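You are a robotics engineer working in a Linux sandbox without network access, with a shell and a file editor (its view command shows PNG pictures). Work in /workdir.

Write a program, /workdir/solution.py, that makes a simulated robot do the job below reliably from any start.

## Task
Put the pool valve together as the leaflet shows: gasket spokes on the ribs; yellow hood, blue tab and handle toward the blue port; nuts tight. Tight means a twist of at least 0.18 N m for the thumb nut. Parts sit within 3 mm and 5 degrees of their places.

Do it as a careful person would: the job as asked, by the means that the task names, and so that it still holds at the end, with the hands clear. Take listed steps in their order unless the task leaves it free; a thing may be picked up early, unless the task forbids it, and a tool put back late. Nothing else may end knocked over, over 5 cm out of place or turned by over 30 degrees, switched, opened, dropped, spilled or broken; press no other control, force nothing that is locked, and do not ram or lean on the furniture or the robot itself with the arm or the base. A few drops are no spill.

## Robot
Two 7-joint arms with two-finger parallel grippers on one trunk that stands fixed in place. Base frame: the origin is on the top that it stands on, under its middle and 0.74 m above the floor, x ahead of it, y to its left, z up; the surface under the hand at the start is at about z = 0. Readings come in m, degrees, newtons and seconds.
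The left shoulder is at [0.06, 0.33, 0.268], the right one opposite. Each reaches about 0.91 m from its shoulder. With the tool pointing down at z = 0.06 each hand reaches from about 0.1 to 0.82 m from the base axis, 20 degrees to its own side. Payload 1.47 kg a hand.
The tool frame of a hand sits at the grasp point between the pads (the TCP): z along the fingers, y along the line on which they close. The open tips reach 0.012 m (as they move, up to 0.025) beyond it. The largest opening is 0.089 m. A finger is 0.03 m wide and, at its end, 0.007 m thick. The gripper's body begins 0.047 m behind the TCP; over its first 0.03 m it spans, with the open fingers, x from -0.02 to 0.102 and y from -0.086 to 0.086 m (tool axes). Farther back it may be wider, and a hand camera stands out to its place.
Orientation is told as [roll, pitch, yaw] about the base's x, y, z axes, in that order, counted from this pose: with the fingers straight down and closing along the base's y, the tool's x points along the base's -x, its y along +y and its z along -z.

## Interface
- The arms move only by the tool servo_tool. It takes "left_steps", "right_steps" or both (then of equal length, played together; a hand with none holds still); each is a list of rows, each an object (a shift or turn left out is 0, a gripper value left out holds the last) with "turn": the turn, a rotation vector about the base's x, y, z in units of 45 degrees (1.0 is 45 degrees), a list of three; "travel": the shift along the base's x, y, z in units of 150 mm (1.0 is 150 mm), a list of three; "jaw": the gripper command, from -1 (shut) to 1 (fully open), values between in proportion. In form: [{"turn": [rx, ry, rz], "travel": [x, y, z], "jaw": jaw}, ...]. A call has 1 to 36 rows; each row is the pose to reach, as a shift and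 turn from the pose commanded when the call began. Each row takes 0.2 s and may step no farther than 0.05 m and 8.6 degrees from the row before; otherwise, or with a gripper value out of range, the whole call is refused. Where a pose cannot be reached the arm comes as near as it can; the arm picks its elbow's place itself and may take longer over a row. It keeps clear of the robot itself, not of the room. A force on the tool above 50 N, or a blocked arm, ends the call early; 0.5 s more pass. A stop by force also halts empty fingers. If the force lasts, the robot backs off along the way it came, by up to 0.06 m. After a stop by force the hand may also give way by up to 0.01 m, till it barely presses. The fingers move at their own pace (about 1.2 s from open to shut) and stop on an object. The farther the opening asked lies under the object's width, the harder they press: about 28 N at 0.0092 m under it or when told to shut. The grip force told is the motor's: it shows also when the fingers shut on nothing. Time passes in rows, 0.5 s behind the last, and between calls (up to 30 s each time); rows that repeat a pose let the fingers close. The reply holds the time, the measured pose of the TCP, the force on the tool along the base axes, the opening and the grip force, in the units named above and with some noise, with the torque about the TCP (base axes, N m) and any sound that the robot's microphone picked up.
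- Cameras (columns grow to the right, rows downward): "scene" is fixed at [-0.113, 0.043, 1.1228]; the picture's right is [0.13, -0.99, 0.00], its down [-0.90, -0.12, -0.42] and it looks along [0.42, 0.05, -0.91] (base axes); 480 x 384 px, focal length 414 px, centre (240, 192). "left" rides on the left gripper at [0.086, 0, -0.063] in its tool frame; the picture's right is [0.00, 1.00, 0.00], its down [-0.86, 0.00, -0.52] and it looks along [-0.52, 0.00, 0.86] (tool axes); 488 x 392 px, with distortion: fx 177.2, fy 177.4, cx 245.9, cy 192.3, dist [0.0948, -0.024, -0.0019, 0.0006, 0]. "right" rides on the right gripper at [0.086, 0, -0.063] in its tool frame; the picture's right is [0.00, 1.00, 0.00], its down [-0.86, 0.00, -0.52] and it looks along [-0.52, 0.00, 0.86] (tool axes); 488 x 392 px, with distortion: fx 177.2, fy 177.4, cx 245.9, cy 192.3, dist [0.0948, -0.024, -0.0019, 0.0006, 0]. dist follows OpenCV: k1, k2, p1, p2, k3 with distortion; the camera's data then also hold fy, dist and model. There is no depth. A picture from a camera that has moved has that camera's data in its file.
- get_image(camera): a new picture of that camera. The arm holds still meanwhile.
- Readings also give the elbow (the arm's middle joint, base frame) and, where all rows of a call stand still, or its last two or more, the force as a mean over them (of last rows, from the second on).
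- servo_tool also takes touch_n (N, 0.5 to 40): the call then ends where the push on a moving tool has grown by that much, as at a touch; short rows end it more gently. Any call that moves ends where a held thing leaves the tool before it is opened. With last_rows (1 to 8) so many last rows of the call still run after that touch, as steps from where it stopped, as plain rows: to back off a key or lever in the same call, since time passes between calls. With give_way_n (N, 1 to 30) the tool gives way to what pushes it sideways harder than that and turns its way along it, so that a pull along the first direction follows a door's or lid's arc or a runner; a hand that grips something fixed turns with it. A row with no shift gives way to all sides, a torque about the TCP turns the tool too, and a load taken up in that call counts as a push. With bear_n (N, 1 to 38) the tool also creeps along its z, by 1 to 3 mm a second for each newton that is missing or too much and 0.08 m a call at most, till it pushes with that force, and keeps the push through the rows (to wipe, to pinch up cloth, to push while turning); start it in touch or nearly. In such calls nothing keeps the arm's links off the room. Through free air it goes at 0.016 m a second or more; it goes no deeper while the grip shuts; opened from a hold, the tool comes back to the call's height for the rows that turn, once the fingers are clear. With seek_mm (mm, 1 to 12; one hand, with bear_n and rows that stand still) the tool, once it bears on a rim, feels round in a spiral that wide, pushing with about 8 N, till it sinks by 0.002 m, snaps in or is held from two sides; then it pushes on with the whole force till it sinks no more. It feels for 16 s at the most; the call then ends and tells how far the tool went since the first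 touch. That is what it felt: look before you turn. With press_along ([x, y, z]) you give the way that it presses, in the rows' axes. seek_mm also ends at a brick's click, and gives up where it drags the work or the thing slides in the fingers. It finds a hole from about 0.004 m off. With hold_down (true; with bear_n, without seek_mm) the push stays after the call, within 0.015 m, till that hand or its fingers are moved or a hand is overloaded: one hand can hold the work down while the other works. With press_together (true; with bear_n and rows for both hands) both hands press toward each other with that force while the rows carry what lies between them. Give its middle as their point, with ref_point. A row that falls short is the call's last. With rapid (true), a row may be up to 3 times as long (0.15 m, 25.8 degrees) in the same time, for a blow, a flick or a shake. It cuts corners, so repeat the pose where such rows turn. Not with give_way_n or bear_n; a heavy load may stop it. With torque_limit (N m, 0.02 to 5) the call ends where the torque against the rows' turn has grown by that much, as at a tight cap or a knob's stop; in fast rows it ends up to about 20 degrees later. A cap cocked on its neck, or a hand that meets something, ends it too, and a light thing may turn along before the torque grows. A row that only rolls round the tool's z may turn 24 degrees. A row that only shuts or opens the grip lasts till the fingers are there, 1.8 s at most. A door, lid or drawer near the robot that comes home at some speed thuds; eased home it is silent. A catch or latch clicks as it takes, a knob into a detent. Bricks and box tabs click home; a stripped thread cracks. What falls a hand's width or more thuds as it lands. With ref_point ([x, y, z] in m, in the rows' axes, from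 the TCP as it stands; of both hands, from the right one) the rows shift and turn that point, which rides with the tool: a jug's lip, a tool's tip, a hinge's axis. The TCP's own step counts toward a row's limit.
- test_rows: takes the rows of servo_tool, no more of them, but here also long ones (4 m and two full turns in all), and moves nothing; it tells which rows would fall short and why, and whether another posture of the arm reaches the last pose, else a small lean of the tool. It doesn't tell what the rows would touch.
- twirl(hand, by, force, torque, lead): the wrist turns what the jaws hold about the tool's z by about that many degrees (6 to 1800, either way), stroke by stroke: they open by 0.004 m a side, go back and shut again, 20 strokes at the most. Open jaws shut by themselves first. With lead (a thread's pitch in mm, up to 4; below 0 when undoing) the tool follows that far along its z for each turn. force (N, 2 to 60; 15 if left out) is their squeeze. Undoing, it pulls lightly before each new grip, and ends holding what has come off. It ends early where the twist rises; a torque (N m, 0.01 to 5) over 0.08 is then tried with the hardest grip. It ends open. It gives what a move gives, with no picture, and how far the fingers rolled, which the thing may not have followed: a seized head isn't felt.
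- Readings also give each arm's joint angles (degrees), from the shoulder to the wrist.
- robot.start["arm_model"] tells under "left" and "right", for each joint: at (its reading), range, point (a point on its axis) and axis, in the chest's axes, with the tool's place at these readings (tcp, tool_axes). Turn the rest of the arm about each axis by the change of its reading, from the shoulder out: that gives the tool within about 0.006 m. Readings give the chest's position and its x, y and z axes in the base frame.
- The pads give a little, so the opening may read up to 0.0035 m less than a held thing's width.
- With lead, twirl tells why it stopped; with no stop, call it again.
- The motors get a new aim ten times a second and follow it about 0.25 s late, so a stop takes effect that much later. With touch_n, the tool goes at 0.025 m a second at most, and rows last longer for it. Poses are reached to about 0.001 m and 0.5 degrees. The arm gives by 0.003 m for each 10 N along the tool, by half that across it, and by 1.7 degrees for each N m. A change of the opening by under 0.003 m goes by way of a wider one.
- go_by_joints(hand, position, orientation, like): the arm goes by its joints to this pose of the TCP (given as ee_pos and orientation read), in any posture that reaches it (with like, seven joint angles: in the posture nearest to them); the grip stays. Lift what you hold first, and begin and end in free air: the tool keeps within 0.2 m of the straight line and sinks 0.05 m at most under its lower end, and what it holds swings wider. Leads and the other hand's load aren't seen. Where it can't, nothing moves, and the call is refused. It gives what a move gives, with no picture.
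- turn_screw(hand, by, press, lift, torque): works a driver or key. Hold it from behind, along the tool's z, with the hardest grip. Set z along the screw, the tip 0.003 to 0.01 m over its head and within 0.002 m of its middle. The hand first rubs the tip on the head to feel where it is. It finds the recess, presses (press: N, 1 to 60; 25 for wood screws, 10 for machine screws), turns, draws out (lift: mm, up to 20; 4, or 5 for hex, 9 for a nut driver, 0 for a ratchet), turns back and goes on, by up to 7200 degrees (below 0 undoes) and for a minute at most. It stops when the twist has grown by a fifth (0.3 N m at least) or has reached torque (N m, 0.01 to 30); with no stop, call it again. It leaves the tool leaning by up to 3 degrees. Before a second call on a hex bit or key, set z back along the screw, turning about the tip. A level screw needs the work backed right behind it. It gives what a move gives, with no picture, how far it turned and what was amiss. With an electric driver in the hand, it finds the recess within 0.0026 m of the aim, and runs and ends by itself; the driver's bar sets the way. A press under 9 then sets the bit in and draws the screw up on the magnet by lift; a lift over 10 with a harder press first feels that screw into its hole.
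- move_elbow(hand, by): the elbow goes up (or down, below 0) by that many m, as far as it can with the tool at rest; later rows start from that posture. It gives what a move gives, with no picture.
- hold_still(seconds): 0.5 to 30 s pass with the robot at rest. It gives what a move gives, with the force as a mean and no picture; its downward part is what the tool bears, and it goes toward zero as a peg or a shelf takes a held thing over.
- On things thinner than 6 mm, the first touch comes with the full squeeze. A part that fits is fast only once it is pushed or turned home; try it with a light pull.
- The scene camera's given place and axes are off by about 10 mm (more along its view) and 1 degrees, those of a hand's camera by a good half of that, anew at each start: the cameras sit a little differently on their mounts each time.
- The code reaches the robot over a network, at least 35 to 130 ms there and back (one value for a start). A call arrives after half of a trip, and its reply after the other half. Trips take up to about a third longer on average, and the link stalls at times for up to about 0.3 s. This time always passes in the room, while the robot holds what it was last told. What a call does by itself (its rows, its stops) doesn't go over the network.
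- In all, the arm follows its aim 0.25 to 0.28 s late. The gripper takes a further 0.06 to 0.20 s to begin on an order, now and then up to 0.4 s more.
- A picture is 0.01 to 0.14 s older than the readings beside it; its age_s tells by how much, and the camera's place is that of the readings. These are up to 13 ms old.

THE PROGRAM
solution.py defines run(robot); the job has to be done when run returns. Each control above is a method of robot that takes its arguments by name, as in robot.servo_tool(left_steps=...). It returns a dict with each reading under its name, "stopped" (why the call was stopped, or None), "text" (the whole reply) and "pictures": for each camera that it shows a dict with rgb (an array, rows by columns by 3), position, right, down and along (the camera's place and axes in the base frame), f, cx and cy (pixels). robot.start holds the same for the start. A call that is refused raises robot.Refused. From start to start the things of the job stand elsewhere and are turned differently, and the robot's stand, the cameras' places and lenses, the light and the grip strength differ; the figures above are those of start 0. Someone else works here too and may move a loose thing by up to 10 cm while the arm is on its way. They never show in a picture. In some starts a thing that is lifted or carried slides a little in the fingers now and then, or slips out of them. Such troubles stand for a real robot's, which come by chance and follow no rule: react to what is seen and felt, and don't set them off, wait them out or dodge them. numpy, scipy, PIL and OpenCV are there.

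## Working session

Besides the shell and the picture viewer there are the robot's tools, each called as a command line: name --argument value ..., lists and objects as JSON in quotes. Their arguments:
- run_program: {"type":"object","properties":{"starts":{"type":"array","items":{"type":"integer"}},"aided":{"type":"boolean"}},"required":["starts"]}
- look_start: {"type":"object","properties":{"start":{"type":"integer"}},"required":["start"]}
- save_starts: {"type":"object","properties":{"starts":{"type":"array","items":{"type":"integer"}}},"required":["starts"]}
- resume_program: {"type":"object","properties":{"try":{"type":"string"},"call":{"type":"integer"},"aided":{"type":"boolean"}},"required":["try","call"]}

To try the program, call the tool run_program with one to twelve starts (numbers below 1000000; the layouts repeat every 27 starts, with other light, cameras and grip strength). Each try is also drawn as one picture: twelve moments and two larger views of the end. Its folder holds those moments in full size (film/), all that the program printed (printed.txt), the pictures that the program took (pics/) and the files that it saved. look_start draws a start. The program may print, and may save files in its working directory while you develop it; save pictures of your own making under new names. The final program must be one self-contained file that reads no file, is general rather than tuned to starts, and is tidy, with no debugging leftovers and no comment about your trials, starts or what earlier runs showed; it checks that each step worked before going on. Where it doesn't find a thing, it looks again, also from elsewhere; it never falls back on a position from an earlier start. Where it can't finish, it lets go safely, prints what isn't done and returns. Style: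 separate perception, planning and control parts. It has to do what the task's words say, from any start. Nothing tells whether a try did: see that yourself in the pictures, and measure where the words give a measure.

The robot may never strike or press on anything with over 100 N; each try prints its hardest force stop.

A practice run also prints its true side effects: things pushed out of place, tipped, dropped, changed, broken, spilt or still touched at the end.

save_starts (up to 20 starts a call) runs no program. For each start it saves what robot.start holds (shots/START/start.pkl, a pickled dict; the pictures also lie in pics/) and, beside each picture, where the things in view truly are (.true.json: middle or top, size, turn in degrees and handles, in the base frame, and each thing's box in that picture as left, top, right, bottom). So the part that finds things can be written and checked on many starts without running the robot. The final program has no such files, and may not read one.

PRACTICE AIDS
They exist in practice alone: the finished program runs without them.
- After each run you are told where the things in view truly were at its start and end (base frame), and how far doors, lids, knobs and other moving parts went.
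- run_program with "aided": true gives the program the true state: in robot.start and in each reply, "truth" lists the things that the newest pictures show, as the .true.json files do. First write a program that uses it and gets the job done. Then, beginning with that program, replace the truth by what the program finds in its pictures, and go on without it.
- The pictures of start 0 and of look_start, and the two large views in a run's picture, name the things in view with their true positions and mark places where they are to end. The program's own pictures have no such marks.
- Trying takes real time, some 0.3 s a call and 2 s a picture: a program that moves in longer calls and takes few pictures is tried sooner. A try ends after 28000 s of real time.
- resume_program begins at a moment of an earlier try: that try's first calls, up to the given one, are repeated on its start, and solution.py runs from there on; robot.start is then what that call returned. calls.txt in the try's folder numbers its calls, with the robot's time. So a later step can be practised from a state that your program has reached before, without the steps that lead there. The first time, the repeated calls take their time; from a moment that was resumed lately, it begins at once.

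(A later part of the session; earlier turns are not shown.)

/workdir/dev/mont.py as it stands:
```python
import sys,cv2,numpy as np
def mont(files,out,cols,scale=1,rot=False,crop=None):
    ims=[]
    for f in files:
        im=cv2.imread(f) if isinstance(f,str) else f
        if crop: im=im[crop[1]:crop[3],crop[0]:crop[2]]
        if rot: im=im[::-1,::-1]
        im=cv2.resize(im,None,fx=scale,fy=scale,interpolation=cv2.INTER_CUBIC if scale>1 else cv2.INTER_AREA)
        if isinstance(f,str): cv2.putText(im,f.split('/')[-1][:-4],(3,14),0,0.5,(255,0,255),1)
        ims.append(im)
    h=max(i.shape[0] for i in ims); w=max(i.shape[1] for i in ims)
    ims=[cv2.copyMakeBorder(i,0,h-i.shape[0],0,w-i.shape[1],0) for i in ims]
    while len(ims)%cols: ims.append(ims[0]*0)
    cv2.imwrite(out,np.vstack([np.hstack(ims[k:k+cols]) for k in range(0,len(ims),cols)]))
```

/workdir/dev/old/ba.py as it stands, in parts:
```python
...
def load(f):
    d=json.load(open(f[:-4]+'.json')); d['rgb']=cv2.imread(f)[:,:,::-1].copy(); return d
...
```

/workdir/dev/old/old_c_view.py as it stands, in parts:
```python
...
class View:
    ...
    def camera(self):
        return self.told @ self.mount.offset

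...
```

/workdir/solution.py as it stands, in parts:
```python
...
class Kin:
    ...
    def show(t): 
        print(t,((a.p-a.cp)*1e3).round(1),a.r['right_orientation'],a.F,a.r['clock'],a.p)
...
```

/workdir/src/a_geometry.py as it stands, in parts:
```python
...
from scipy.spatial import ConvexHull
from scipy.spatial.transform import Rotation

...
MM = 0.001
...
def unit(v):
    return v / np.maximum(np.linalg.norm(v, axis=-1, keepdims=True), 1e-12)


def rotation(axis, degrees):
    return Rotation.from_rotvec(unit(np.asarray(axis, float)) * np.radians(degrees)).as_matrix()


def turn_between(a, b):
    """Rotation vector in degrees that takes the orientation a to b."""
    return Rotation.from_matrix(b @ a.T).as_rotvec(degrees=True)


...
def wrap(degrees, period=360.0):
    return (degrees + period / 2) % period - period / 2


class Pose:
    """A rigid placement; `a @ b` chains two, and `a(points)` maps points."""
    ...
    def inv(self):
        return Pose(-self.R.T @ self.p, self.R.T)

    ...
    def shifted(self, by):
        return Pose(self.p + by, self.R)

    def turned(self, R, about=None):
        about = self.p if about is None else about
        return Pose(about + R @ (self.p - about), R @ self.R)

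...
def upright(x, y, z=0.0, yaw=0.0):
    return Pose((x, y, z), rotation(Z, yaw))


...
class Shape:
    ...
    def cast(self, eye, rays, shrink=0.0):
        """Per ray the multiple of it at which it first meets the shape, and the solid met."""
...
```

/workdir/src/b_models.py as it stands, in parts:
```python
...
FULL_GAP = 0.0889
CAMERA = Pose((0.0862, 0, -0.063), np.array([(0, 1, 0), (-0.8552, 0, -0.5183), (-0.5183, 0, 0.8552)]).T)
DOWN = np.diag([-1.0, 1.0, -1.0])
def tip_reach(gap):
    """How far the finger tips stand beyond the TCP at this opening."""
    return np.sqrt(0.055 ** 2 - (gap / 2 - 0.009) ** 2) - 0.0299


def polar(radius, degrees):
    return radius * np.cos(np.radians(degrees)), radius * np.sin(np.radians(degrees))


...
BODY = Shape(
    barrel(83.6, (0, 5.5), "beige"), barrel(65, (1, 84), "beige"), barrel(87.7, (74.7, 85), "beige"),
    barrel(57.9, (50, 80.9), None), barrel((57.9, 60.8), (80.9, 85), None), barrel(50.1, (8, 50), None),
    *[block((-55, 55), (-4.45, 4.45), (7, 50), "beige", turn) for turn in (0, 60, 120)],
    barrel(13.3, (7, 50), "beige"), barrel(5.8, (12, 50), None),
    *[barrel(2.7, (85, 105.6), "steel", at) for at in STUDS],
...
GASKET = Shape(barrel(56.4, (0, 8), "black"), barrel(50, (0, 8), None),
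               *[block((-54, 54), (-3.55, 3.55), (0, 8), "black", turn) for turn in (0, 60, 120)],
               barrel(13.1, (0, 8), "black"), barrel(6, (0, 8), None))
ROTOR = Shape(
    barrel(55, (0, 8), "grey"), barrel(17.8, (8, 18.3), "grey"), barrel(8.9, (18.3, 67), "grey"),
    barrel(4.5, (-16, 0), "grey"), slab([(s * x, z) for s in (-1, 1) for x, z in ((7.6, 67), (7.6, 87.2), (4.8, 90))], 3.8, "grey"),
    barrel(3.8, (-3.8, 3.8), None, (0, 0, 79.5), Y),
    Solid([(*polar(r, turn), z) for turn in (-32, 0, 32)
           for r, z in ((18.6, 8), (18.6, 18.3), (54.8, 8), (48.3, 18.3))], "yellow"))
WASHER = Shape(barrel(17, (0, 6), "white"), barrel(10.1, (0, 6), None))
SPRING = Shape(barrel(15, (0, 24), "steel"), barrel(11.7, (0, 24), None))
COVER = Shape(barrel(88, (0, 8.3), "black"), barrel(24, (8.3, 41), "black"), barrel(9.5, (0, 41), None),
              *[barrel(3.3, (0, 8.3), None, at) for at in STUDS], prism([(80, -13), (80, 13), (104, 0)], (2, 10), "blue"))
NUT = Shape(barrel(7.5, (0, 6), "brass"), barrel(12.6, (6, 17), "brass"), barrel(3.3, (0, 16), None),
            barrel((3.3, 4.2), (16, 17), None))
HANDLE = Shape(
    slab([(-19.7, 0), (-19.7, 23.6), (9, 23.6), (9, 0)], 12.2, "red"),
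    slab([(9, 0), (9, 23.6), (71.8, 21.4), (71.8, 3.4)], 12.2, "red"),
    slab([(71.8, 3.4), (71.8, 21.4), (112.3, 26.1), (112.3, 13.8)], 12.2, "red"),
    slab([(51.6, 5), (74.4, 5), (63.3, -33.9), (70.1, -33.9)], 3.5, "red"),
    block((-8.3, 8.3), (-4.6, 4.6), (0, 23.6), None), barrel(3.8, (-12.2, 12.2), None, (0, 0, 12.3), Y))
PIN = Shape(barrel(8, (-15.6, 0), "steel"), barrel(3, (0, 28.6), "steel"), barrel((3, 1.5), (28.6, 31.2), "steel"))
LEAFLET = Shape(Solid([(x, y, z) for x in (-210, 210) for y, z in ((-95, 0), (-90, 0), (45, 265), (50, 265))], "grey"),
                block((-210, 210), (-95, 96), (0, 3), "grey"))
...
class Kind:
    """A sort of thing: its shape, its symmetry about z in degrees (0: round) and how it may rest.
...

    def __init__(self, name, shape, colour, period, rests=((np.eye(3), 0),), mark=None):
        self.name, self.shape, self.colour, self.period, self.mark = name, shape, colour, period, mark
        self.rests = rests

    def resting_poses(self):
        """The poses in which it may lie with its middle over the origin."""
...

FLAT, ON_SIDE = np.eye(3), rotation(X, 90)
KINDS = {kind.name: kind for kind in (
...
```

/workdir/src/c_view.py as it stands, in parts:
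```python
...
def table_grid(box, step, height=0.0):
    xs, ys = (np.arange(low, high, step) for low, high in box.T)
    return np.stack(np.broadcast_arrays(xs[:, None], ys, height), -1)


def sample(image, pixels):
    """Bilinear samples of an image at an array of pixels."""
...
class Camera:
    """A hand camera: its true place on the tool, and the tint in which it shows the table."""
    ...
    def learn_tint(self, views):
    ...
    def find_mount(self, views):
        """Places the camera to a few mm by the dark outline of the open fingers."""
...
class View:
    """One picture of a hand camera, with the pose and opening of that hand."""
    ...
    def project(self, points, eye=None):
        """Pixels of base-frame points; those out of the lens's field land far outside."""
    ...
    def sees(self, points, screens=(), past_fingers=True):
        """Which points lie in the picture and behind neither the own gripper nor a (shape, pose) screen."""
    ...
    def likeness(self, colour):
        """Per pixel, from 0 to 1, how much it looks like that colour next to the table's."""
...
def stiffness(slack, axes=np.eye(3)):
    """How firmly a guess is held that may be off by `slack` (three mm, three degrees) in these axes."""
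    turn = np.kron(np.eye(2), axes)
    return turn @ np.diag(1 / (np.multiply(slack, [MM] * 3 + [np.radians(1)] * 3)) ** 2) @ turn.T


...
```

View /tmp/a.png

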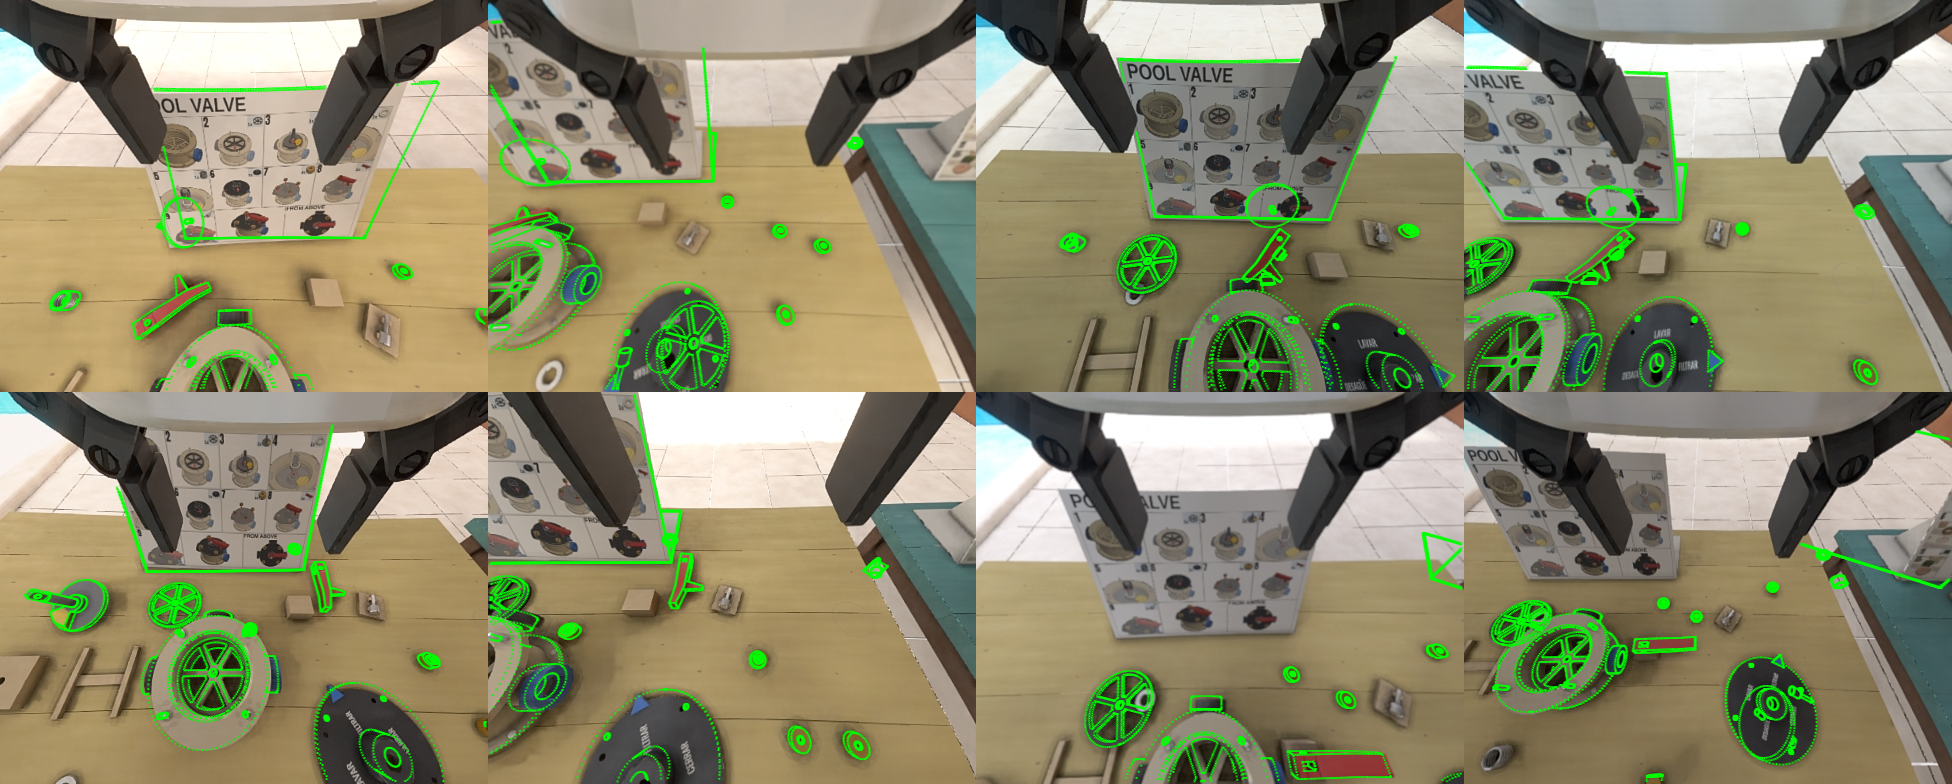

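```bash
cd /workdir && cat > src/d_search.py <<'E'

# ======================================================================================
# Perception: finding things by their colours
# ======================================================================================

PROBES = np.array([polar(np.sqrt((i + 0.5) / 500), 137.508 * i) for i in range(500)])
NO_SHIFT = np.zeros((1, 3))
ON_TABLE = stiffness((15, 15, 4, 5, 5, 25))
MAP_STEP = 0.004


def square(centre, half):
    return np.array([np.subtract(centre[:2], half), np.add(centre[:2], 1.001 * half)])


def table_map(views, colour, box, height, screens):
    """How much each place at this height shows the colour in the views, and the places."""
    grid = table_grid(box, MAP_STEP, height)
    coarse = grid[1::3, 1::3]
    points = coarse.reshape(-1, 3)
    total, weights = np.zeros(grid.shape[:2]), np.full(grid.shape[:2], 1e-3)
    for view in views:
        seen = view.sees(points, screens) / np.linalg.norm(points - view.eye.p, axis=1) ** 3
        weight = cv2.erode(cv2.resize(seen.reshape(coarse.shape[:2]), grid.shape[1::-1],
                                      interpolation=cv2.INTER_NEAREST), np.ones((3, 3)))
        total, weights = total + weight * sample(view.likeness(colour), view.project(grid)), weights + weight
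    return total / weights, grid


class Table:
    """The outline of the table top, and the wooden rests that stand on it."""

    def __init__(self, views, screens):
        shown, grid = table_map(views, "table", WORK_AREA, 0.0, screens)
        patches = cv2.connectedComponents(cv2.erode((shown > 0.6).astype(np.uint8), np.ones((3, 3))))[1]
        sizes = np.bincount(patches.ravel())
        self.sides = ConvexHull(grid[(patches > 0) & (sizes[patches] > 500)][:, :2]).equations
        wood = cv2.morphologyEx((table_map(views, "beige", WORK_AREA, 0.012, screens)[0] > 0.45).astype(np.uint8),
                                cv2.MORPH_OPEN, np.ones((2, 2)))
        self.rest_distances = (cv2.distanceTransform(1 - wood, cv2.DIST_L2, 3) * MAP_STEP).astype(np.float32)

    def inside(self, points):
        """How far within the table's edge the points lie."""
        return -(points[..., :2] @ self.sides[:, :2].T + self.sides[:, 2]).max(-1)

    def from_rests(self, points):
        return sample(self.rest_distances, (points[..., 1::-1] - WORK_AREA[0, ::-1]) / MAP_STEP)


class Finder:
    """Looks for things in some views, among the (shape, pose) screens that are known already."""

    def __init__(self, views, screens, table):
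        self.views, self.screens, self.table = views, screens, table

    def nearest(self, shape, place, count):
        """A finder with only the views that show most of a place, from nearest."""
        points = place + 0.7 * shape.radius * np.c_[PROBES[::25], np.zeros(20)] + (0, 0, 0.01)
        merits = [view.sees(points, self.screens).mean() ** 2 / np.linalg.norm(view.eye.p - place) for view in self.views]
        return Finder([self.views[i] for i in np.argsort(merits)[::-1][:count]], self.screens, self.table)

    def blobs(self, kind, box):
        """Places where the kind's colour stands out in a patch of about its size, plainest first."""
        size = min(kind.shape.radius, 0.12) / MAP_STEP
        height = min(kind.resting_poses[0](kind.shape.middle)[2], 0.03)
        shown, grid = table_map(self.views, kind.colour, box, height, self.screens)
        shown *= self.table.inside(grid) > 0
        relief = cv2.GaussianBlur(shown, (0, 0), 0.4 * size) - 0.9 * cv2.GaussianBlur(shown, (0, 0), 1.0 * size)
        peaks = np.argwhere((relief == maximum_filter(relief, int(size) + 1)) & (relief > 0.03))
        return [grid[tuple(at)] * (1, 1, 0) for at in sorted(peaks, key=lambda at: -relief[tuple(at)])]

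    def colour_match(self, kind, pose, view, shifts):
        """Per shift of a thing how well its area agrees with its colour's, and how much of it is in sight."""
        shape, eye, centre = kind.shape, view.eye.p, pose(kind.shape.middle)
        across = unit(np.cross(centre - eye, (0.31, 0.53, 0.19)))
        probes = centre + 1.25 * shape.radius * PROBES @ [across, unit(np.cross(centre - eye, across))]
        if kind.mark:
            corners = next(solid.corners for solid in shape.solids if solid.colour == kind.mark)
            probes = np.vstack([probes, pose((2 * corners + corners.mean(0)) / 3)])
        rays = probes - eye
        reach, solid = shape.cast(pose.inv(eye), rays @ pose.R)
        points = eye + np.where(solid < 0, eye[2] / np.maximum(-rays[:, 2], 1e-3), reach)[:, None] * rays
        seen = view.sees(points, self.screens) & ((solid >= 0) | (self.table.inside(points) > 0))
        colours = np.array([s.colour for s in shape.solids] + ["none"])[solid]
        own = (colours == kind.colour) & (np.arange(len(probes)) < len(PROBES))
        pixels, moves = view.project(probes), view.project(centre + shifts) - view.project(centre)

        def shown(colour, group):
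            return sample(view.likeness(colour), pixels[seen & group] + moves[:, None]).sum(1), (seen & group).sum()

        (inside, area), (outside, around) = shown(kind.colour, own), shown(kind.colour, solid < 0)
        match = inside / (area + 0.5 * outside + 1) * (1 - outside / (around + 10))
        if kind.mark:
            marked, mark_area = shown(kind.mark, colours == kind.mark)
            match *= 0.4 + 0.6 * (marked + 0.5) / (mark_area + 1)
        return match, area / max(own.sum(), 1)

    def agreement(self, kind, pose, shifts=NO_SHIFT):
        """The colour match over all views; what none of them shows well counts for little."""
        matches, shares = zip(*[self.colour_match(kind, pose, view, shifts) for view in self.views])
        return np.square(shares) @ matches / max(np.square(shares).sum(), 0.25)

    def best_shift(self, kind, pose, reach):
        shifts = table_grid(square((0, 0), reach), reach / 4).reshape(-1, 3)
        match = self.agreement(kind, pose, shifts)
        return match.max(), pose.shifted(shifts[match.argmax()])

    def sight(self, kind, pose, firmness=ON_TABLE, spreads=(2.5, 1.5, 0.8)):
        """Fits a thing near a pose; gives a rating from 0 to 1 of whether it is truly there, and the pose."""
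        pose, support = fit(kind.shape, pose, self.views, firmness, self.screens, spreads)
        return self.agreement(kind, pose)[0] * np.sqrt(min(1, 0.2 + 1.6 * support)), pose

    def has_room(self, kind, pose):
        inner = pose(0.8 * kind.shape.corners[::3] + 0.2 * kind.shape.middle)
        return all(shape.distance(at.inv(inner)).min() > -2 * MM for shape, at in self.screens)

    def examine(self, kind, place):
        """The best sighting of a thing that rests about a place."""
        reach, best = min(0.45 * kind.shape.radius, 0.1), (0.0, Pose(place))
        first, near = self.nearest(kind.shape, place, 1), self.nearest(kind.shape, place, 3)
        guesses = [first.best_shift(kind, pose.shifted(place), reach) for pose in kind.resting_poses]
        for match, pose in sorted(guesses, key=lambda guess: -guess[0])[:4]:
            if match > 0.15:
                turns = (0,) if kind.shape.radius < 0.02 else np.array([0, -1, 1]) * kind.yaw_step / 3
                _, pose = max((near.best_shift(kind, pose.turned(rotation(Z, turn), pose(kind.shape.middle)), reach / 3)
                               for turn in turns), key=lambda guess: guess[0])
                rating, pose = near.sight(kind, pose)
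                if rating > best[0] and self.has_room(kind, pose):
                    best = rating, pose
        return best

    def search(self, kind, box=WORK_AREA, count=1):
        """(rating, pose) of the likeliest things of a kind that rest within a box, best first."""
        sightings = []
        for place in self.blobs(kind, box)[:count + 5]:
            if sum(rating > kind.sure for rating, _ in sightings) < count:
                sightings.append(self.examine(kind, place))
        distinct = []
        for rating, pose in sorted(sightings, key=lambda sighting: -sighting[0]):
            middle = pose(kind.shape.middle)
            if all(np.linalg.norm(middle - other(kind.shape.middle)) > kind.shape.radius for _, other in distinct):
                distinct.append((rating, pose))
        return distinct
E
python3 - <<'E'
s=open('/workdir/src/b_models.py').read()
a=s.index('    def __init__(self, name, shape'); b=s.index('FLAT, ON_SIDE')
s=s[:a]+'''    def __init__(self, name, shape, colour, period, yaw_step, rests=((np.eye(3), 0),), mark=None, sure=0.6):
        self.name, self.shape, self.colour, self.period, self.mark = name, shape, colour, period, mark
        self.yaw_step, self.sure, self.resting_poses = yaw_step, sure, []
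        for attitude, support in rests:
            for yaw in np.arange(0, max(period, 1) if abs(attitude[2, 2]) > 0.999 else 360, yaw_step):
                R = rotation(Z, yaw) @ attitude
                x, y, _ = R @ shape.middle
                self.resting_poses.append(Pose((-x, -y, support * MM - (shape.corners @ R[2]).min()), R))


FLAT, ON_SIDE = np.eye(3), rotation(X, 90)
KINDS = {kind.name: kind for kind in (
    Kind("body", BODY, "beige", 360, 15, mark="blue", sure=0.4),
    Kind("leaflet", LEAFLET, "grey", 360, 8, sure=0.5),
    Kind("gasket", GASKET, "black", 60, 10, ((FLAT, 0), (FLAT, 12)), sure=0.5),
    Kind("rotor", ROTOR, "grey", 360, 30, [(FLAT, 6)] + [
        (rotation((*polar(1, way), 0), lean), 0) for lean, step in ((17, 45), (120, 90)) for way in range(0, 360, step)],
        mark="yellow"),
    Kind("washer", WASHER, "white", 0, 45, ((FLAT, 0), (FLAT, 8))),
    Kind("spring", SPRING, "steel", 0, 45, ((FLAT, 0), (ON_SIDE, 0)), sure=0.7),
    Kind("cover", COVER, "black", 360, 15, mark="blue", sure=0.5),
    Kind("nut", NUT, "brass", 0, 45, ((FLAT, 0), (rotation(X, 180), 0), (ON_SIDE, 0))),
    Kind("handle", HANDLE, "red", 360, 15, ((ON_SIDE, 0), (ON_SIDE.T, 0), (FLAT, 0), (rotation(Y, -22), 0))),
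    Kind("pin", PIN, "steel", 0, 20, ((ON_SIDE, 10), (rotation(X, 100), 0))))}
'''
open('/workdir/src/b_models.py','w').write(s)
E
cat > src/f_reach.py <<'E'

# ======================================================================================
# Planning: where the arms can go, and by which way
# ======================================================================================


def stack(poses):
    return np.array([pose.p for pose in poses]), np.array([pose.R for pose in poses])


def facing(place, yaw, pitch=0.0):
    """A tool pose with the camera looking toward `yaw`; a positive pitch makes it look more steeply down."""
    return Pose(place, rotation(Z, yaw) @ rotation(Y, pitch) @ DOWN)


def aimed_at(target, distance, yaw, pitch=0.0):
    """The tool pose that has a target in the middle of the picture."""
    tool = facing((0, 0, 0), yaw, pitch)
    return tool.shifted(target - (tool @ CAMERA)(distance * Z))


def drawn_back(tool, by):
    return tool.shifted(-by * tool.R[:, 2])


class Linkage:
    """The joints of one arm."""

    def __init__(self, model, chest):
        self.zero, self.range = np.array(model["at"]), np.array(model["range"])
        self.points, self.axes = chest(model["point"]), unit(np.array(model["axis"]) @ chest.R.T)
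        self.tool, self.shoulder = chest @ Pose(model["tcp"], np.array(model["tool_axes"]).T), self.points[0]

    def forward(self, joints):
        """For rows of joint angles the tool's places and axes, and each joint's place and axis."""
        turns = np.radians(joints - self.zero)[..., None] * self.axes
        turns = Rotation.from_rotvec(turns.reshape(-1, 3)).as_matrix().reshape(-1, 7, 3, 3)
        R, p, points, axes = np.tile(np.eye(3), (len(turns), 1, 1)), 0, [], []
        for i in range(7):
            points.append(R @ self.points[i] + p)
            axes.append(R @ self.axes[i])
            R = R @ turns[:, i]
            p = points[-1] - R @ self.points[i]
        return R @ self.tool.p + p, R @ self.tool.R, np.stack(points, 1), np.stack(axes, 1)

    def solve(self, poses):
        """Joint angles with the elbow up for tool poses, and how many degrees they leave to a limit."""
        p, R = stack(poses)
        out = p - 0.2 * R[:, :, 2] - self.shoulder
        heading = np.degrees(np.arctan2(out[:, 1], out[:, 0]))
        joints = np.tile([0.0, 0, 0, 110, 0, 70, 0], (len(p), 1))
        joints[:, 0] = heading * np.sign(self.axes[0, 2])
        _, near, _, axes = self.forward(joints)
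        joints[:, 6] = np.einsum("ni,ni->n", Rotation.from_matrix(R @ near.transpose(0, 2, 1)).as_rotvec(True), axes[:, 6])
        for _ in range(40):
            at, near, points, axes = self.forward(joints)
            error = np.c_[p - at, 0.2 * Rotation.from_matrix(R @ near.transpose(0, 2, 1)).as_rotvec()]
            jacobian = np.concatenate([np.cross(axes, at[:, None] - points), 0.2 * axes], 2)
            upright_elbow = -0.3 * np.radians(joints) * (0, 0, 1, 0, 0.2, 0, 0)
            rest = error - np.einsum("nji,nj->ni", jacobian, upright_elbow)
            gram = jacobian.transpose(0, 2, 1) @ jacobian + 1e-5 * np.eye(6)
            step = np.degrees(upright_elbow + (jacobian @ np.linalg.solve(gram, rest[..., None]))[..., 0])
            joints = joints + step * 20 / np.maximum(np.abs(step).max(1, keepdims=True), 20)
            joints[:, 6] = wrap(joints[:, 6])
            joints[:, :6] = np.clip(joints[:, :6], *self.range[:6].T)
            if np.abs(step).max() < 0.1:
                break
        room = np.minimum(joints - self.range[:, 0], self.range[:, 1] - joints).min(1)
        return joints, np.where(np.linalg.norm(error, axis=1) < MM, room, -1)

    def balls(self, joints):
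        """Centres and radii of balls that cover the wrist, the forearm and the elbow."""
        points = self.forward(joints)[2]
        elbow, wrist, flange = points[:, 3], points[:, 5], points[:, 6]
        centres = [flange, (flange + wrist) / 2] + [wrist + share * (elbow - wrist) for share in (0, 0.25, 0.5, 0.75, 1)]
        return np.stack(centres, 1), np.array([45, 62, 55, 55, 55, 60, 70]) * MM


@lru_cache(maxsize=None)
def hand_balls(gap):
    """Centres in the tool frame and radii of balls that cover the gripper and its camera."""
    inner, tip, balls = gap / 2 / MM, tip_reach(gap) / MM, []
    for s in (-1, 1):
        balls += [(x, s * (inner + y), tip - z, 0) for x in (-15, -7.5, 0, 7.5, 15) for y in (0, 7.5) for z in (0, 8, 20, 34)]
        balls += [(x, s * (inner + 12.5), tip - z, 0) for x in (-9, 0, 9) for z in (9, 24)]
        balls += [(x, s * (inner + 11), tip - 46, 8) for x in (-8, 8)]
        balls += [(0, s * (inner + 19), tip - 53, 10), (0, s * (inner + 26), tip - 61, 10), (0, s * (inner / 2 + 30), -65, 14)]
    balls += [(0, y, -69, 22) for y in (-30, -15, 0, 15, 30)] + [(0, 0, z, 48) for z in (-110, -145, -180)]
    balls += [(86, 0, -65, 21), (65, 0, -92, 14), (-35, 0, -100, 26)]
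    balls = np.array(balls) * MM
    return balls[:, :3], balls[:, 3]


def clearances(centres, radii, obstacles, enough=0.04):
    """Per row of balls the least distance to the (shape, pose) obstacles, counted up to `enough`."""
    result = np.full(centres.shape[:2], enough)
    radii = np.broadcast_to(radii, result.shape)
    for shape, pose in obstacles:
        local = pose.inv(centres)
        box = np.maximum(local - shape.corners.max(0), shape.corners.min(0) - local).max(2)
        near = box - radii < enough
        if near.any():
            distance = np.maximum(shape.distance(local[near]), box[near])
            result[near] = np.minimum(result[near], distance - radii[near])
    return result.min(1)


def carried(poses, points):
    """Tool-frame points at each of the tool poses."""
    p, R = stack(poses)
    return points @ R.transpose(0, 2, 1) + p[:, None]


def hand_clearances(poses, gap, obstacles):
    centres, radii = hand_balls(round(gap, 3))
    return clearances(carried(poses, centres), radii, obstacles)


def hand_heights(poses, gap):
    centres, radii = hand_balls(round(gap, 3))
    return (carried(poses, centres)[..., 2] - radii).min(1)


def arm_room(linkage, poses, obstacles):
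    """Per tool pose the degrees left to a joint's limit; below zero where the arm cannot be there."""
    joints, room = linkage.solve(poses)
    centres, radii = linkage.balls(joints)
    free = (clearances(centres, radii, obstacles) > 0.01) & ((centres[..., 2] - radii).min(1) > 0.045)
    return np.where(free, room, -1)


def swing(linkage, start, goal, gap, load, obstacles):
    """A way between two tool poses: up, round by the joints as low as is safe, and down.

    `load` holds tool-frame points of what is carried. Gives the poses on the way and the
    joint angles at the two ends of the swing.
    """
    centres, radii = hand_balls(round(gap, 3))
    centres, radii = np.vstack([centres, load]), np.r_[radii, np.zeros(len(load))]
    shares, best = np.linspace(0, 1, 25), (-np.inf, None, None)
    for height in np.arange(min(start.p[2], goal.p[2]), max(start.p[2], goal.p[2], 0.42) + 0.01, 0.02):
        ends = [pose.shifted(Z * max(0, height - pose.p[2])) for pose in (start, goal)]
        joints = linkage.solve(ends)[0]
        between = joints[0] + shares[:, None] * (joints[1] - joints[0])
        p, R = linkage.forward(between)[:2]
        p[:, 2] = ends[0].p[2] + shares * (ends[1].p[2] - ends[0].p[2])
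        way = [ends[0]] + [Pose(*pose) for pose in zip(p[1:-1], R[1:-1])] + [ends[1]]
        points = carried(way, centres)
        free = np.minimum.reduce([clearances(points, radii, obstacles), clearances(*linkage.balls(between), obstacles),
                                  (points[..., 2] - radii).min(1) - RESTS_TOP])
        from_ends = np.linalg.norm(points - points[[0, -1], None], axis=3).max(2)
        wanted = np.minimum(0.025, (free[[0, -1], None] - 0.002 + 0.1 * from_ends).min(0))
        spare = (free - wanted).min()
        if spare > best[0]:
            best = spare, way + [goal], joints
        if spare >= 0:
            break
    return best[1:]
E
sed -i 's/^POLE = /RESTS_TOP = 0.033\nPOLE = /' src/b_models.py
cat > src/h_arm.py <<'E'

# ======================================================================================
# Control: one arm
# ======================================================================================


def spaced(start, waypoints, speed):
    """Poses for the rows of a move through waypoints, gentle at both ends; speed is in m/s."""
    poses = [start] + list(waypoints)
    costs = [max(np.linalg.norm(b.p - a.p) / (0.2 * speed), np.linalg.norm(turn_between(a.R, b.R)) / 8.2, 1e-6)
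             for a, b in zip(poses, poses[1:])]
    marks = np.r_[0, np.cumsum(costs)]
    paces = np.ones(int(np.ceil(marks[-1])) + (marks[-1] > 2))
    paces[[0, -1]] = 0.5
    times = np.minimum(np.cumsum(paces) / paces.sum() * marks[-1], marks[-1])
    p, R = stack(poses)
    places = np.stack([np.interp(times, marks, axis) for axis in p.T], 1)
    return [Pose(*pose) for pose in zip(places, Slerp(marks, Rotation.from_matrix(R))(times).as_matrix())]


class Arm:
    """One arm with its gripper and camera, and its latest readings."""

    def __init__(self, robot, side):
        self.robot, self.side, self.camera, self.jaw = robot, side, Camera(), 1.0
        chest = Pose(robot.start["chest position"], np.array(robot.start["chest axes"]).T)
        self.linkage = Linkage(robot.start["arm_model"][side], chest)
        self.outward = np.sign(self.linkage.shoulder[1])
        self.read(robot.start)

    def read(self, reply):
        reading = {name[len(self.side) + 1:]: value for name, value in reply.items() if name.startswith(self.side + "_")}
        self.tool = Pose(reading["ee_pos"], Rotation.from_euler("xyz", reading["orientation"], True).as_matrix() @ DOWN)
        self.gap, self.joints = max(reading["finger_gap"], 0.0), np.array(reading["joint angles"])
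        self.force = np.array(reading.get("mean force", reading["contact_force"]))
        self.torque, self.stopped, self.text = np.array(reading["torque"]), reply["stopped"], reply["text"]
        return not self.stopped

    def play(self, poses, **options):
        """Runs rows to these poses, counted from where the tool is; False if something stopped them."""
        origin = self.tool
        while poses:
            turns = np.array([turn_between(origin.R, pose.R) for pose in poses[:36]])
            count = int(np.cumprod(np.linalg.norm(turns, axis=1) < 170).sum())
            rows = [{"travel": ((pose.p - origin.p) / 0.15).tolist(), "turn": (turn / 45).tolist(), "jaw": self.jaw}
                    for pose, turn in zip(poses[:count], turns)]
            if not self.read(self.robot.servo_tool(**{self.side + "_steps": rows}, **options)):
                return False
            origin, poses = poses[count - 1], poses[count:]
        return True

    def move(self, *waypoints, speed=0.2, **options):
        return self.play(spaced(self.tool, waypoints, speed), **options)

    def off(self, pose):
        """How far the tool is from a pose, in m and degrees."""
        return np.linalg.norm(pose.p - self.tool.p), np.linalg.norm(turn_between(self.tool.R, pose.R))

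    def go_by_joints(self, pose, joints):
        angles = Rotation.from_matrix(pose.R @ DOWN).as_euler("xyz", True)
        try:
            return self.read(self.robot.go_by_joints(
                hand=self.side, position=pose.p.tolist(), orientation=angles.tolist(), like=joints.tolist()))
        except self.robot.Refused:
            return False

    def aim_fingers(self, gap):
        """Sets the opening that the fingers take during the next rows."""
        self.jaw = float(np.clip(2 * gap / FULL_GAP - 1, -1, 1))

    def set_fingers(self, gap):
        self.aim_fingers(gap)
        return self.play([self.tool])

    def rest(self, seconds=0.5):
        self.read(self.robot.hold_still(seconds=seconds))

    def look(self):
        self.rest()
        return View(self.robot.get_image(camera=self.side)["pictures"][self.side], self.camera, self.tool, self.gap)
E
sed -i 's/^from scipy.spatial.transform import Rotation/from scipy.spatial.transform import Rotation, Slerp/' src/a_geometry.py
cat > dev/t2.py <<'E'
from eng import *
r=pickle.load(open('/workdir/shots/0/start.pkl','rb'))
class R: start=r
for s in ('left','right'):
    a=Arm(R,s); print(a.joints,a.linkage.solve([a.tool]))
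    t=time.time(); P=[facing(a.linkage.shoulder*[1,1,0]+[*polar(.4,0),.05],y) for y in range(0,360,30)]; q,room=a.linkage.solve(P); print(time.time()-t,np.c_[q,room].round())
    t=time.time(); w,j=swing(a.linkage,P[2],facing([.34,.1,.16],90),.04,np.zeros((0,3)),[(BODY,upright(.34,.1))]); print(time.time()-t,[round(x.p[2],3) for x in w][::4],len(spaced(P[2],w,.2)))
E
cd dev && python3 t2.py
```

```text
[   9.3   11.1   21.3   83.7   -4.    86.  -149.5] (array([[  27.71,   10.44,   -0.  ,   83.69,   -0.  ,   85.88, -152.28]]), array([22.72]))
0.0038650035858154297 [[  -0.    6.   -0.  143.   -0.   30. -180.   -5.]
 [  -0.    6.   -0.  143.   -0.   30. -150.   25.]
 [  -0.    6.   -0.  143.   -0.   30. -120.   38.]
 [  -0.    6.   -0.  143.   -0.   30.  -90.   38.]
 [  -0.    6.   -0.  143.   -0.   30.  -60.   38.]
 [  -0.    6.   -0.  143.   -0.   30.  -30.   38.]
 [  -0.    6.   -0.  143.   -0.   30.   -0.   38.]
 [  -0.    6.   -0.  143.   -0.   30.   30.   38.]
 [  -0.    6.   -0.  143.   -0.   30.   60.   38.]
 [  -0.    6.   -0.  143.   -0.   30.   90.   38.]
 [  -0.    6.   -0.  143.   -0.   30.  120.   38.]
 [  -0.    6.   -0.  143.   -0.   30.  150.   25.]]
0.03519272804260254 [np.float64(0.15), np.float64(0.152), np.float64(0.153), np.float64(0.155), np.float64(0.157), np.float64(0.158), np.float64(0.16)] 11
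[  73.7  -42.8  -42.4  127.   -27.3   87.6 -138.9] (array([[  13.13,  -28.04,    0.  ,  128.69,    0.01,   79.35, -166.88]]), array([8.12]))
0.0037229061126708984 [[   0.    6.    0.  143.    0.   30.  180.   -5.]
 [   0.    6.    0.  143.    0.   30.  150.   25.]
 [   0.    6.    0.  143.    0.   30.  120.   38.]
 [   0.    6.    0.  143.    0.   30.   90.   38.]
 [   0.    6.   -0.  143.    0.   30.   60.   38.]
 [   0.    6.   -0.  143.    0.   30.   30.   38.]
 [  -0.    6.   -0.  143.    0.   30.   -0.   38.]
 [  -0.    6.   -0.  143.    0.   30.  -30.   38.]
 [  -0.    6.   -0.  143.    0.   30.  -60.   38.]
 [  -0.    6.   -0.  143.    0.   30.  -90.   38.]
 [   0.    6.   -0.  143.    0.   30. -120.   38.]
 [   0.    6.    0.  143.    0.   30. -150.   25.]]
0.02763533592224121 [np.float64(0.15), np.float64(0.152), np.float64(0.153), np.float64(0.155), np.float64(0.157), np.float64(0.158), np.float64(0.16)] 16
```

```bash
cd /workdir && cat > src/e_scene.py <<'E'

# ======================================================================================
# Perception: what is where
# ======================================================================================

STOCK = {"leaflet": 1, "body": 1, "cover": 1, "rotor": 1, "gasket": 1, "handle": 1, "nut": 4, "washer": 1, "spring": 1, "pin": 1}
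LOOK_ALIKES = (("leaflet",), ("body",), ("cover",), ("rotor",), ("gasket",), ("handle",), ("nut",), ("washer", "spring", "pin"))
FAINT = 0.3


class Thing:
    def __init__(self, kind, pose):
        self.kind, self.pose, self.placed = kind, pose, False

    @property
    def middle(self):
        return self.pose(self.kind.shape.middle)


class Scene:
    """The things found so far, each where it was last seen."""

    def __init__(self, shoulders):
        self.fixtures = [(POLE, Pose())] + [(ARM_BASE, upright(*shoulder[:2])) for shoulder in shoulders]
        self.things, self.table = [], None

    def all(self, name):
        return [thing for thing in self.things if thing.kind.name == name]

    def one(self, name):
        return self.all(name)[0]

    def missing(self, names=STOCK):
        return [name for name in names if len(self.all(name)) < STOCK[name]]

    def solids(self, *without):
        return self.fixtures + [(thing.kind.shape, thing.pose) for thing in self.things if thing not in without]

    def finder(self, views, *without):
        return Finder(views, self.solids(*without), self.table)

    def take_stock(self, views, names=STOCK, box=WORK_AREA):
        """Adds those of the missing things that the views show."""
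        for group in LOOK_ALIKES:
            sightings = [(rating, Thing(KINDS[name], pose)) for name in self.missing(names) if name in group
                         for rating, pose in self.finder(views).search(KINDS[name], box, STOCK[name] - len(self.all(name)))]
            for rating, thing in sorted(sightings, key=lambda sighting: -sighting[0]):
                taken = any(np.linalg.norm(thing.middle - other.middle) < 0.02 for other in self.things
                            if other.kind.name in group)
                note("stock", thing.kind.name, round(rating, 2), thing.pose, taken)
                if rating > FAINT and not taken and self.missing([thing.kind.name]):
                    self.things.append(thing)

    def calibrate(self, views):
        """Fits the valve body and the cameras' mounts together; gives the share of edges found."""
        body, cameras = self.one("body"), list({id(view.camera): view.camera for view in views}.values())
        body.pose, support = fit(BODY, upright(*body.pose.p[:2], 0, body.pose.yaw), views,
                                 stiffness((10, 10, 0.3, 0.02, 0.02, 5)), self.solids(body), (5, 3, 2, 1.2, 0.8, 0.7), cameras)
        return support
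E
cat > src/j_job.py <<'E'

class Unfinished(Exception):
    pass


class Workplace:
    def __init__(self, robot):
        self.robot = robot
        self.arms = [Arm(robot, side) for side in ("left", "right")]
        self.scene = Scene([arm.linkage.shoulder for arm in self.arms])

    def travel(self, arm, goal):
        way, joints = swing(arm.linkage, arm.tool, goal, arm.gap, np.zeros((0, 3)), self.scene.solids())
        if np.abs(arm.joints - joints[0]).max() > 25 and arm.go_by_joints(way[-2], joints[1]):
            way = way[-1:]
        arm.move(*way, speed=0.24)
        note("travel", arm.side, goal, np.round(arm.off(goal), 4), arm.joints, joints[1].round(), arm.stopped)

    def survey_pose(self, arm, heading, radius=0.4):
        heading *= arm.outward
        return facing((*(arm.linkage.shoulder[:2] + polar(radius, heading)), 0.3), heading + 180)

    def survey(self):
        views = []
        for arm in self.arms:
            own = [View(self.robot.start["pictures"][arm.side], arm.camera, arm.tool, arm.gap)]
            for heading in (-35, 10, 60):
                self.travel(arm, self.survey_pose(arm, heading))
                own.append(arm.look())
            arm.camera.find_mount(own)
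            arm.camera.learn_tint(own)
            views += own
        self.scene.table = Table(views, self.scene.solids())
        self.scene.take_stock(views, ("leaflet", "body"))
        centre, close = self.scene.one("body").pose((0, 0, 0.07)), []
        for arm in self.arms[::-1]:
            out = centre - arm.linkage.shoulder
            heading = np.degrees(np.arctan2(out[1], out[0]))
            for turn, pitch in ((135, 0), (45, -15), (-45, 10), (-135, 25))[::int(arm.outward)]:
                self.travel(arm, aimed_at(centre, 0.19, heading + 180 + turn, pitch))
                close.append(arm.look())
            if arm is self.arms[1]:
                self.travel(arm, self.survey_pose(arm, 60))
        note("calibrated", self.scene.calibrate(close), self.scene.one("body").pose)
        views += close
        self.scene.table = Table(views, self.scene.solids())
        self.scene.take_stock(views)


def run(robot):
    Workplace(robot).survey()
E
cat > dev/devtail.py <<'E'


# ---- development only ----
import pickle, time, traceback
_CLOCK = [0.0]
def _ps(a):
    if isinstance(a, Pose): return '(%.1f %.1f %.1f y%.1f t%.1f)' % (*(a.p * 1e3), a.yaw, a.tilt)
    if isinstance(a, (float, np.floating)): return '%.4g' % a
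    if isinstance(a, np.ndarray): return np.array2string(a, precision=4 if np.abs(a).max(initial=0) < 1 else 2, suppress_small=True, max_line_width=300)
    return str(a)
def note(*a):
    print('%6.1f' % _CLOCK[0], *[_ps(x) for x in a], flush=True)
class _Recorder:
    def __init__(s, robot):
        s._r = robot; s.start = robot.start; s.Refused = robot.Refused; s._f = open('log.pkl', 'wb'); s._n = 0
        pickle.dump(('start', {}, dict(robot.start)), s._f)
    def __getattr__(s, name):
        def call(**kw):
            s._n += 1
            try: r = getattr(s._r, name)(**kw)
            except s.Refused as e:
                pickle.dump((name, kw, 'REFUSED ' + str(e)), s._f); s._f.flush(); note('REFUSED', s._n, name, e); raise
            pickle.dump((name, kw, dict(r)), s._f); s._f.flush()
            _CLOCK[0] = r.get('clock', _CLOCK[0])
            if name == 'get_image': note('  picture', s._n, kw['camera'])
            return r
        return call
_run = run
def run(robot):
    t = time.time(); c = time.process_time()
    try: _run(_Recorder(robot))
    except Exception: traceback.print_exc(file=__import__('sys').stdout)
    note('END real', time.time() - t, 'cpu', time.process_time() - c)
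E
cat > dev/build.py <<'E'
import glob,sys,re
src=''.join(open(f).read()+('\n' if i<99 else '') for i,f in enumerate(sorted(glob.glob('/workdir/src/[a-z]_*.py'))))
if 'final' in sys.argv:
    import ast
    lines=src.split('\n'); drop=set()
    for n in ast.walk(ast.parse(src)):
        if isinstance(n,ast.Expr) and isinstance(n.value,ast.Call) and getattr(n.value.func,'id','')=='note': drop|=set(range(n.lineno-1,n.end_lineno))
    src='\n'.join(l for i,l in enumerate(lines) if i not in drop).rstrip()+'\n'
else:
    for extra in sys.argv[1:]: src+=open(extra).read()
    src+=open('/workdir/dev/devtail.py').read()
compile(src,'solution.py','exec'); open('/workdir/solution.py','w').write(src); print(len(src.split('\n')),'lines')
E
python3 dev/build.py; python3 -c "
import pickle,numpy as np
A=np.array([np.r_[r['left_ee_pos'],r['right_ee_pos'],r['left_orientation'][2],r['right_orientation'][2]] for r in (pickle.load(open(f'shots/{n}/start.pkl','rb')) for n in range(40))]); print(A.min(0),A.max(0))"
```

```text
1047 lines
[ 0.319  -0.0745  0.2869  0.0682 -0.7304  0.2838  0.     -0.1   ] [0.5274 0.4631 0.3898 0.4618 0.0298 0.3923 0.     0.1   ]
```

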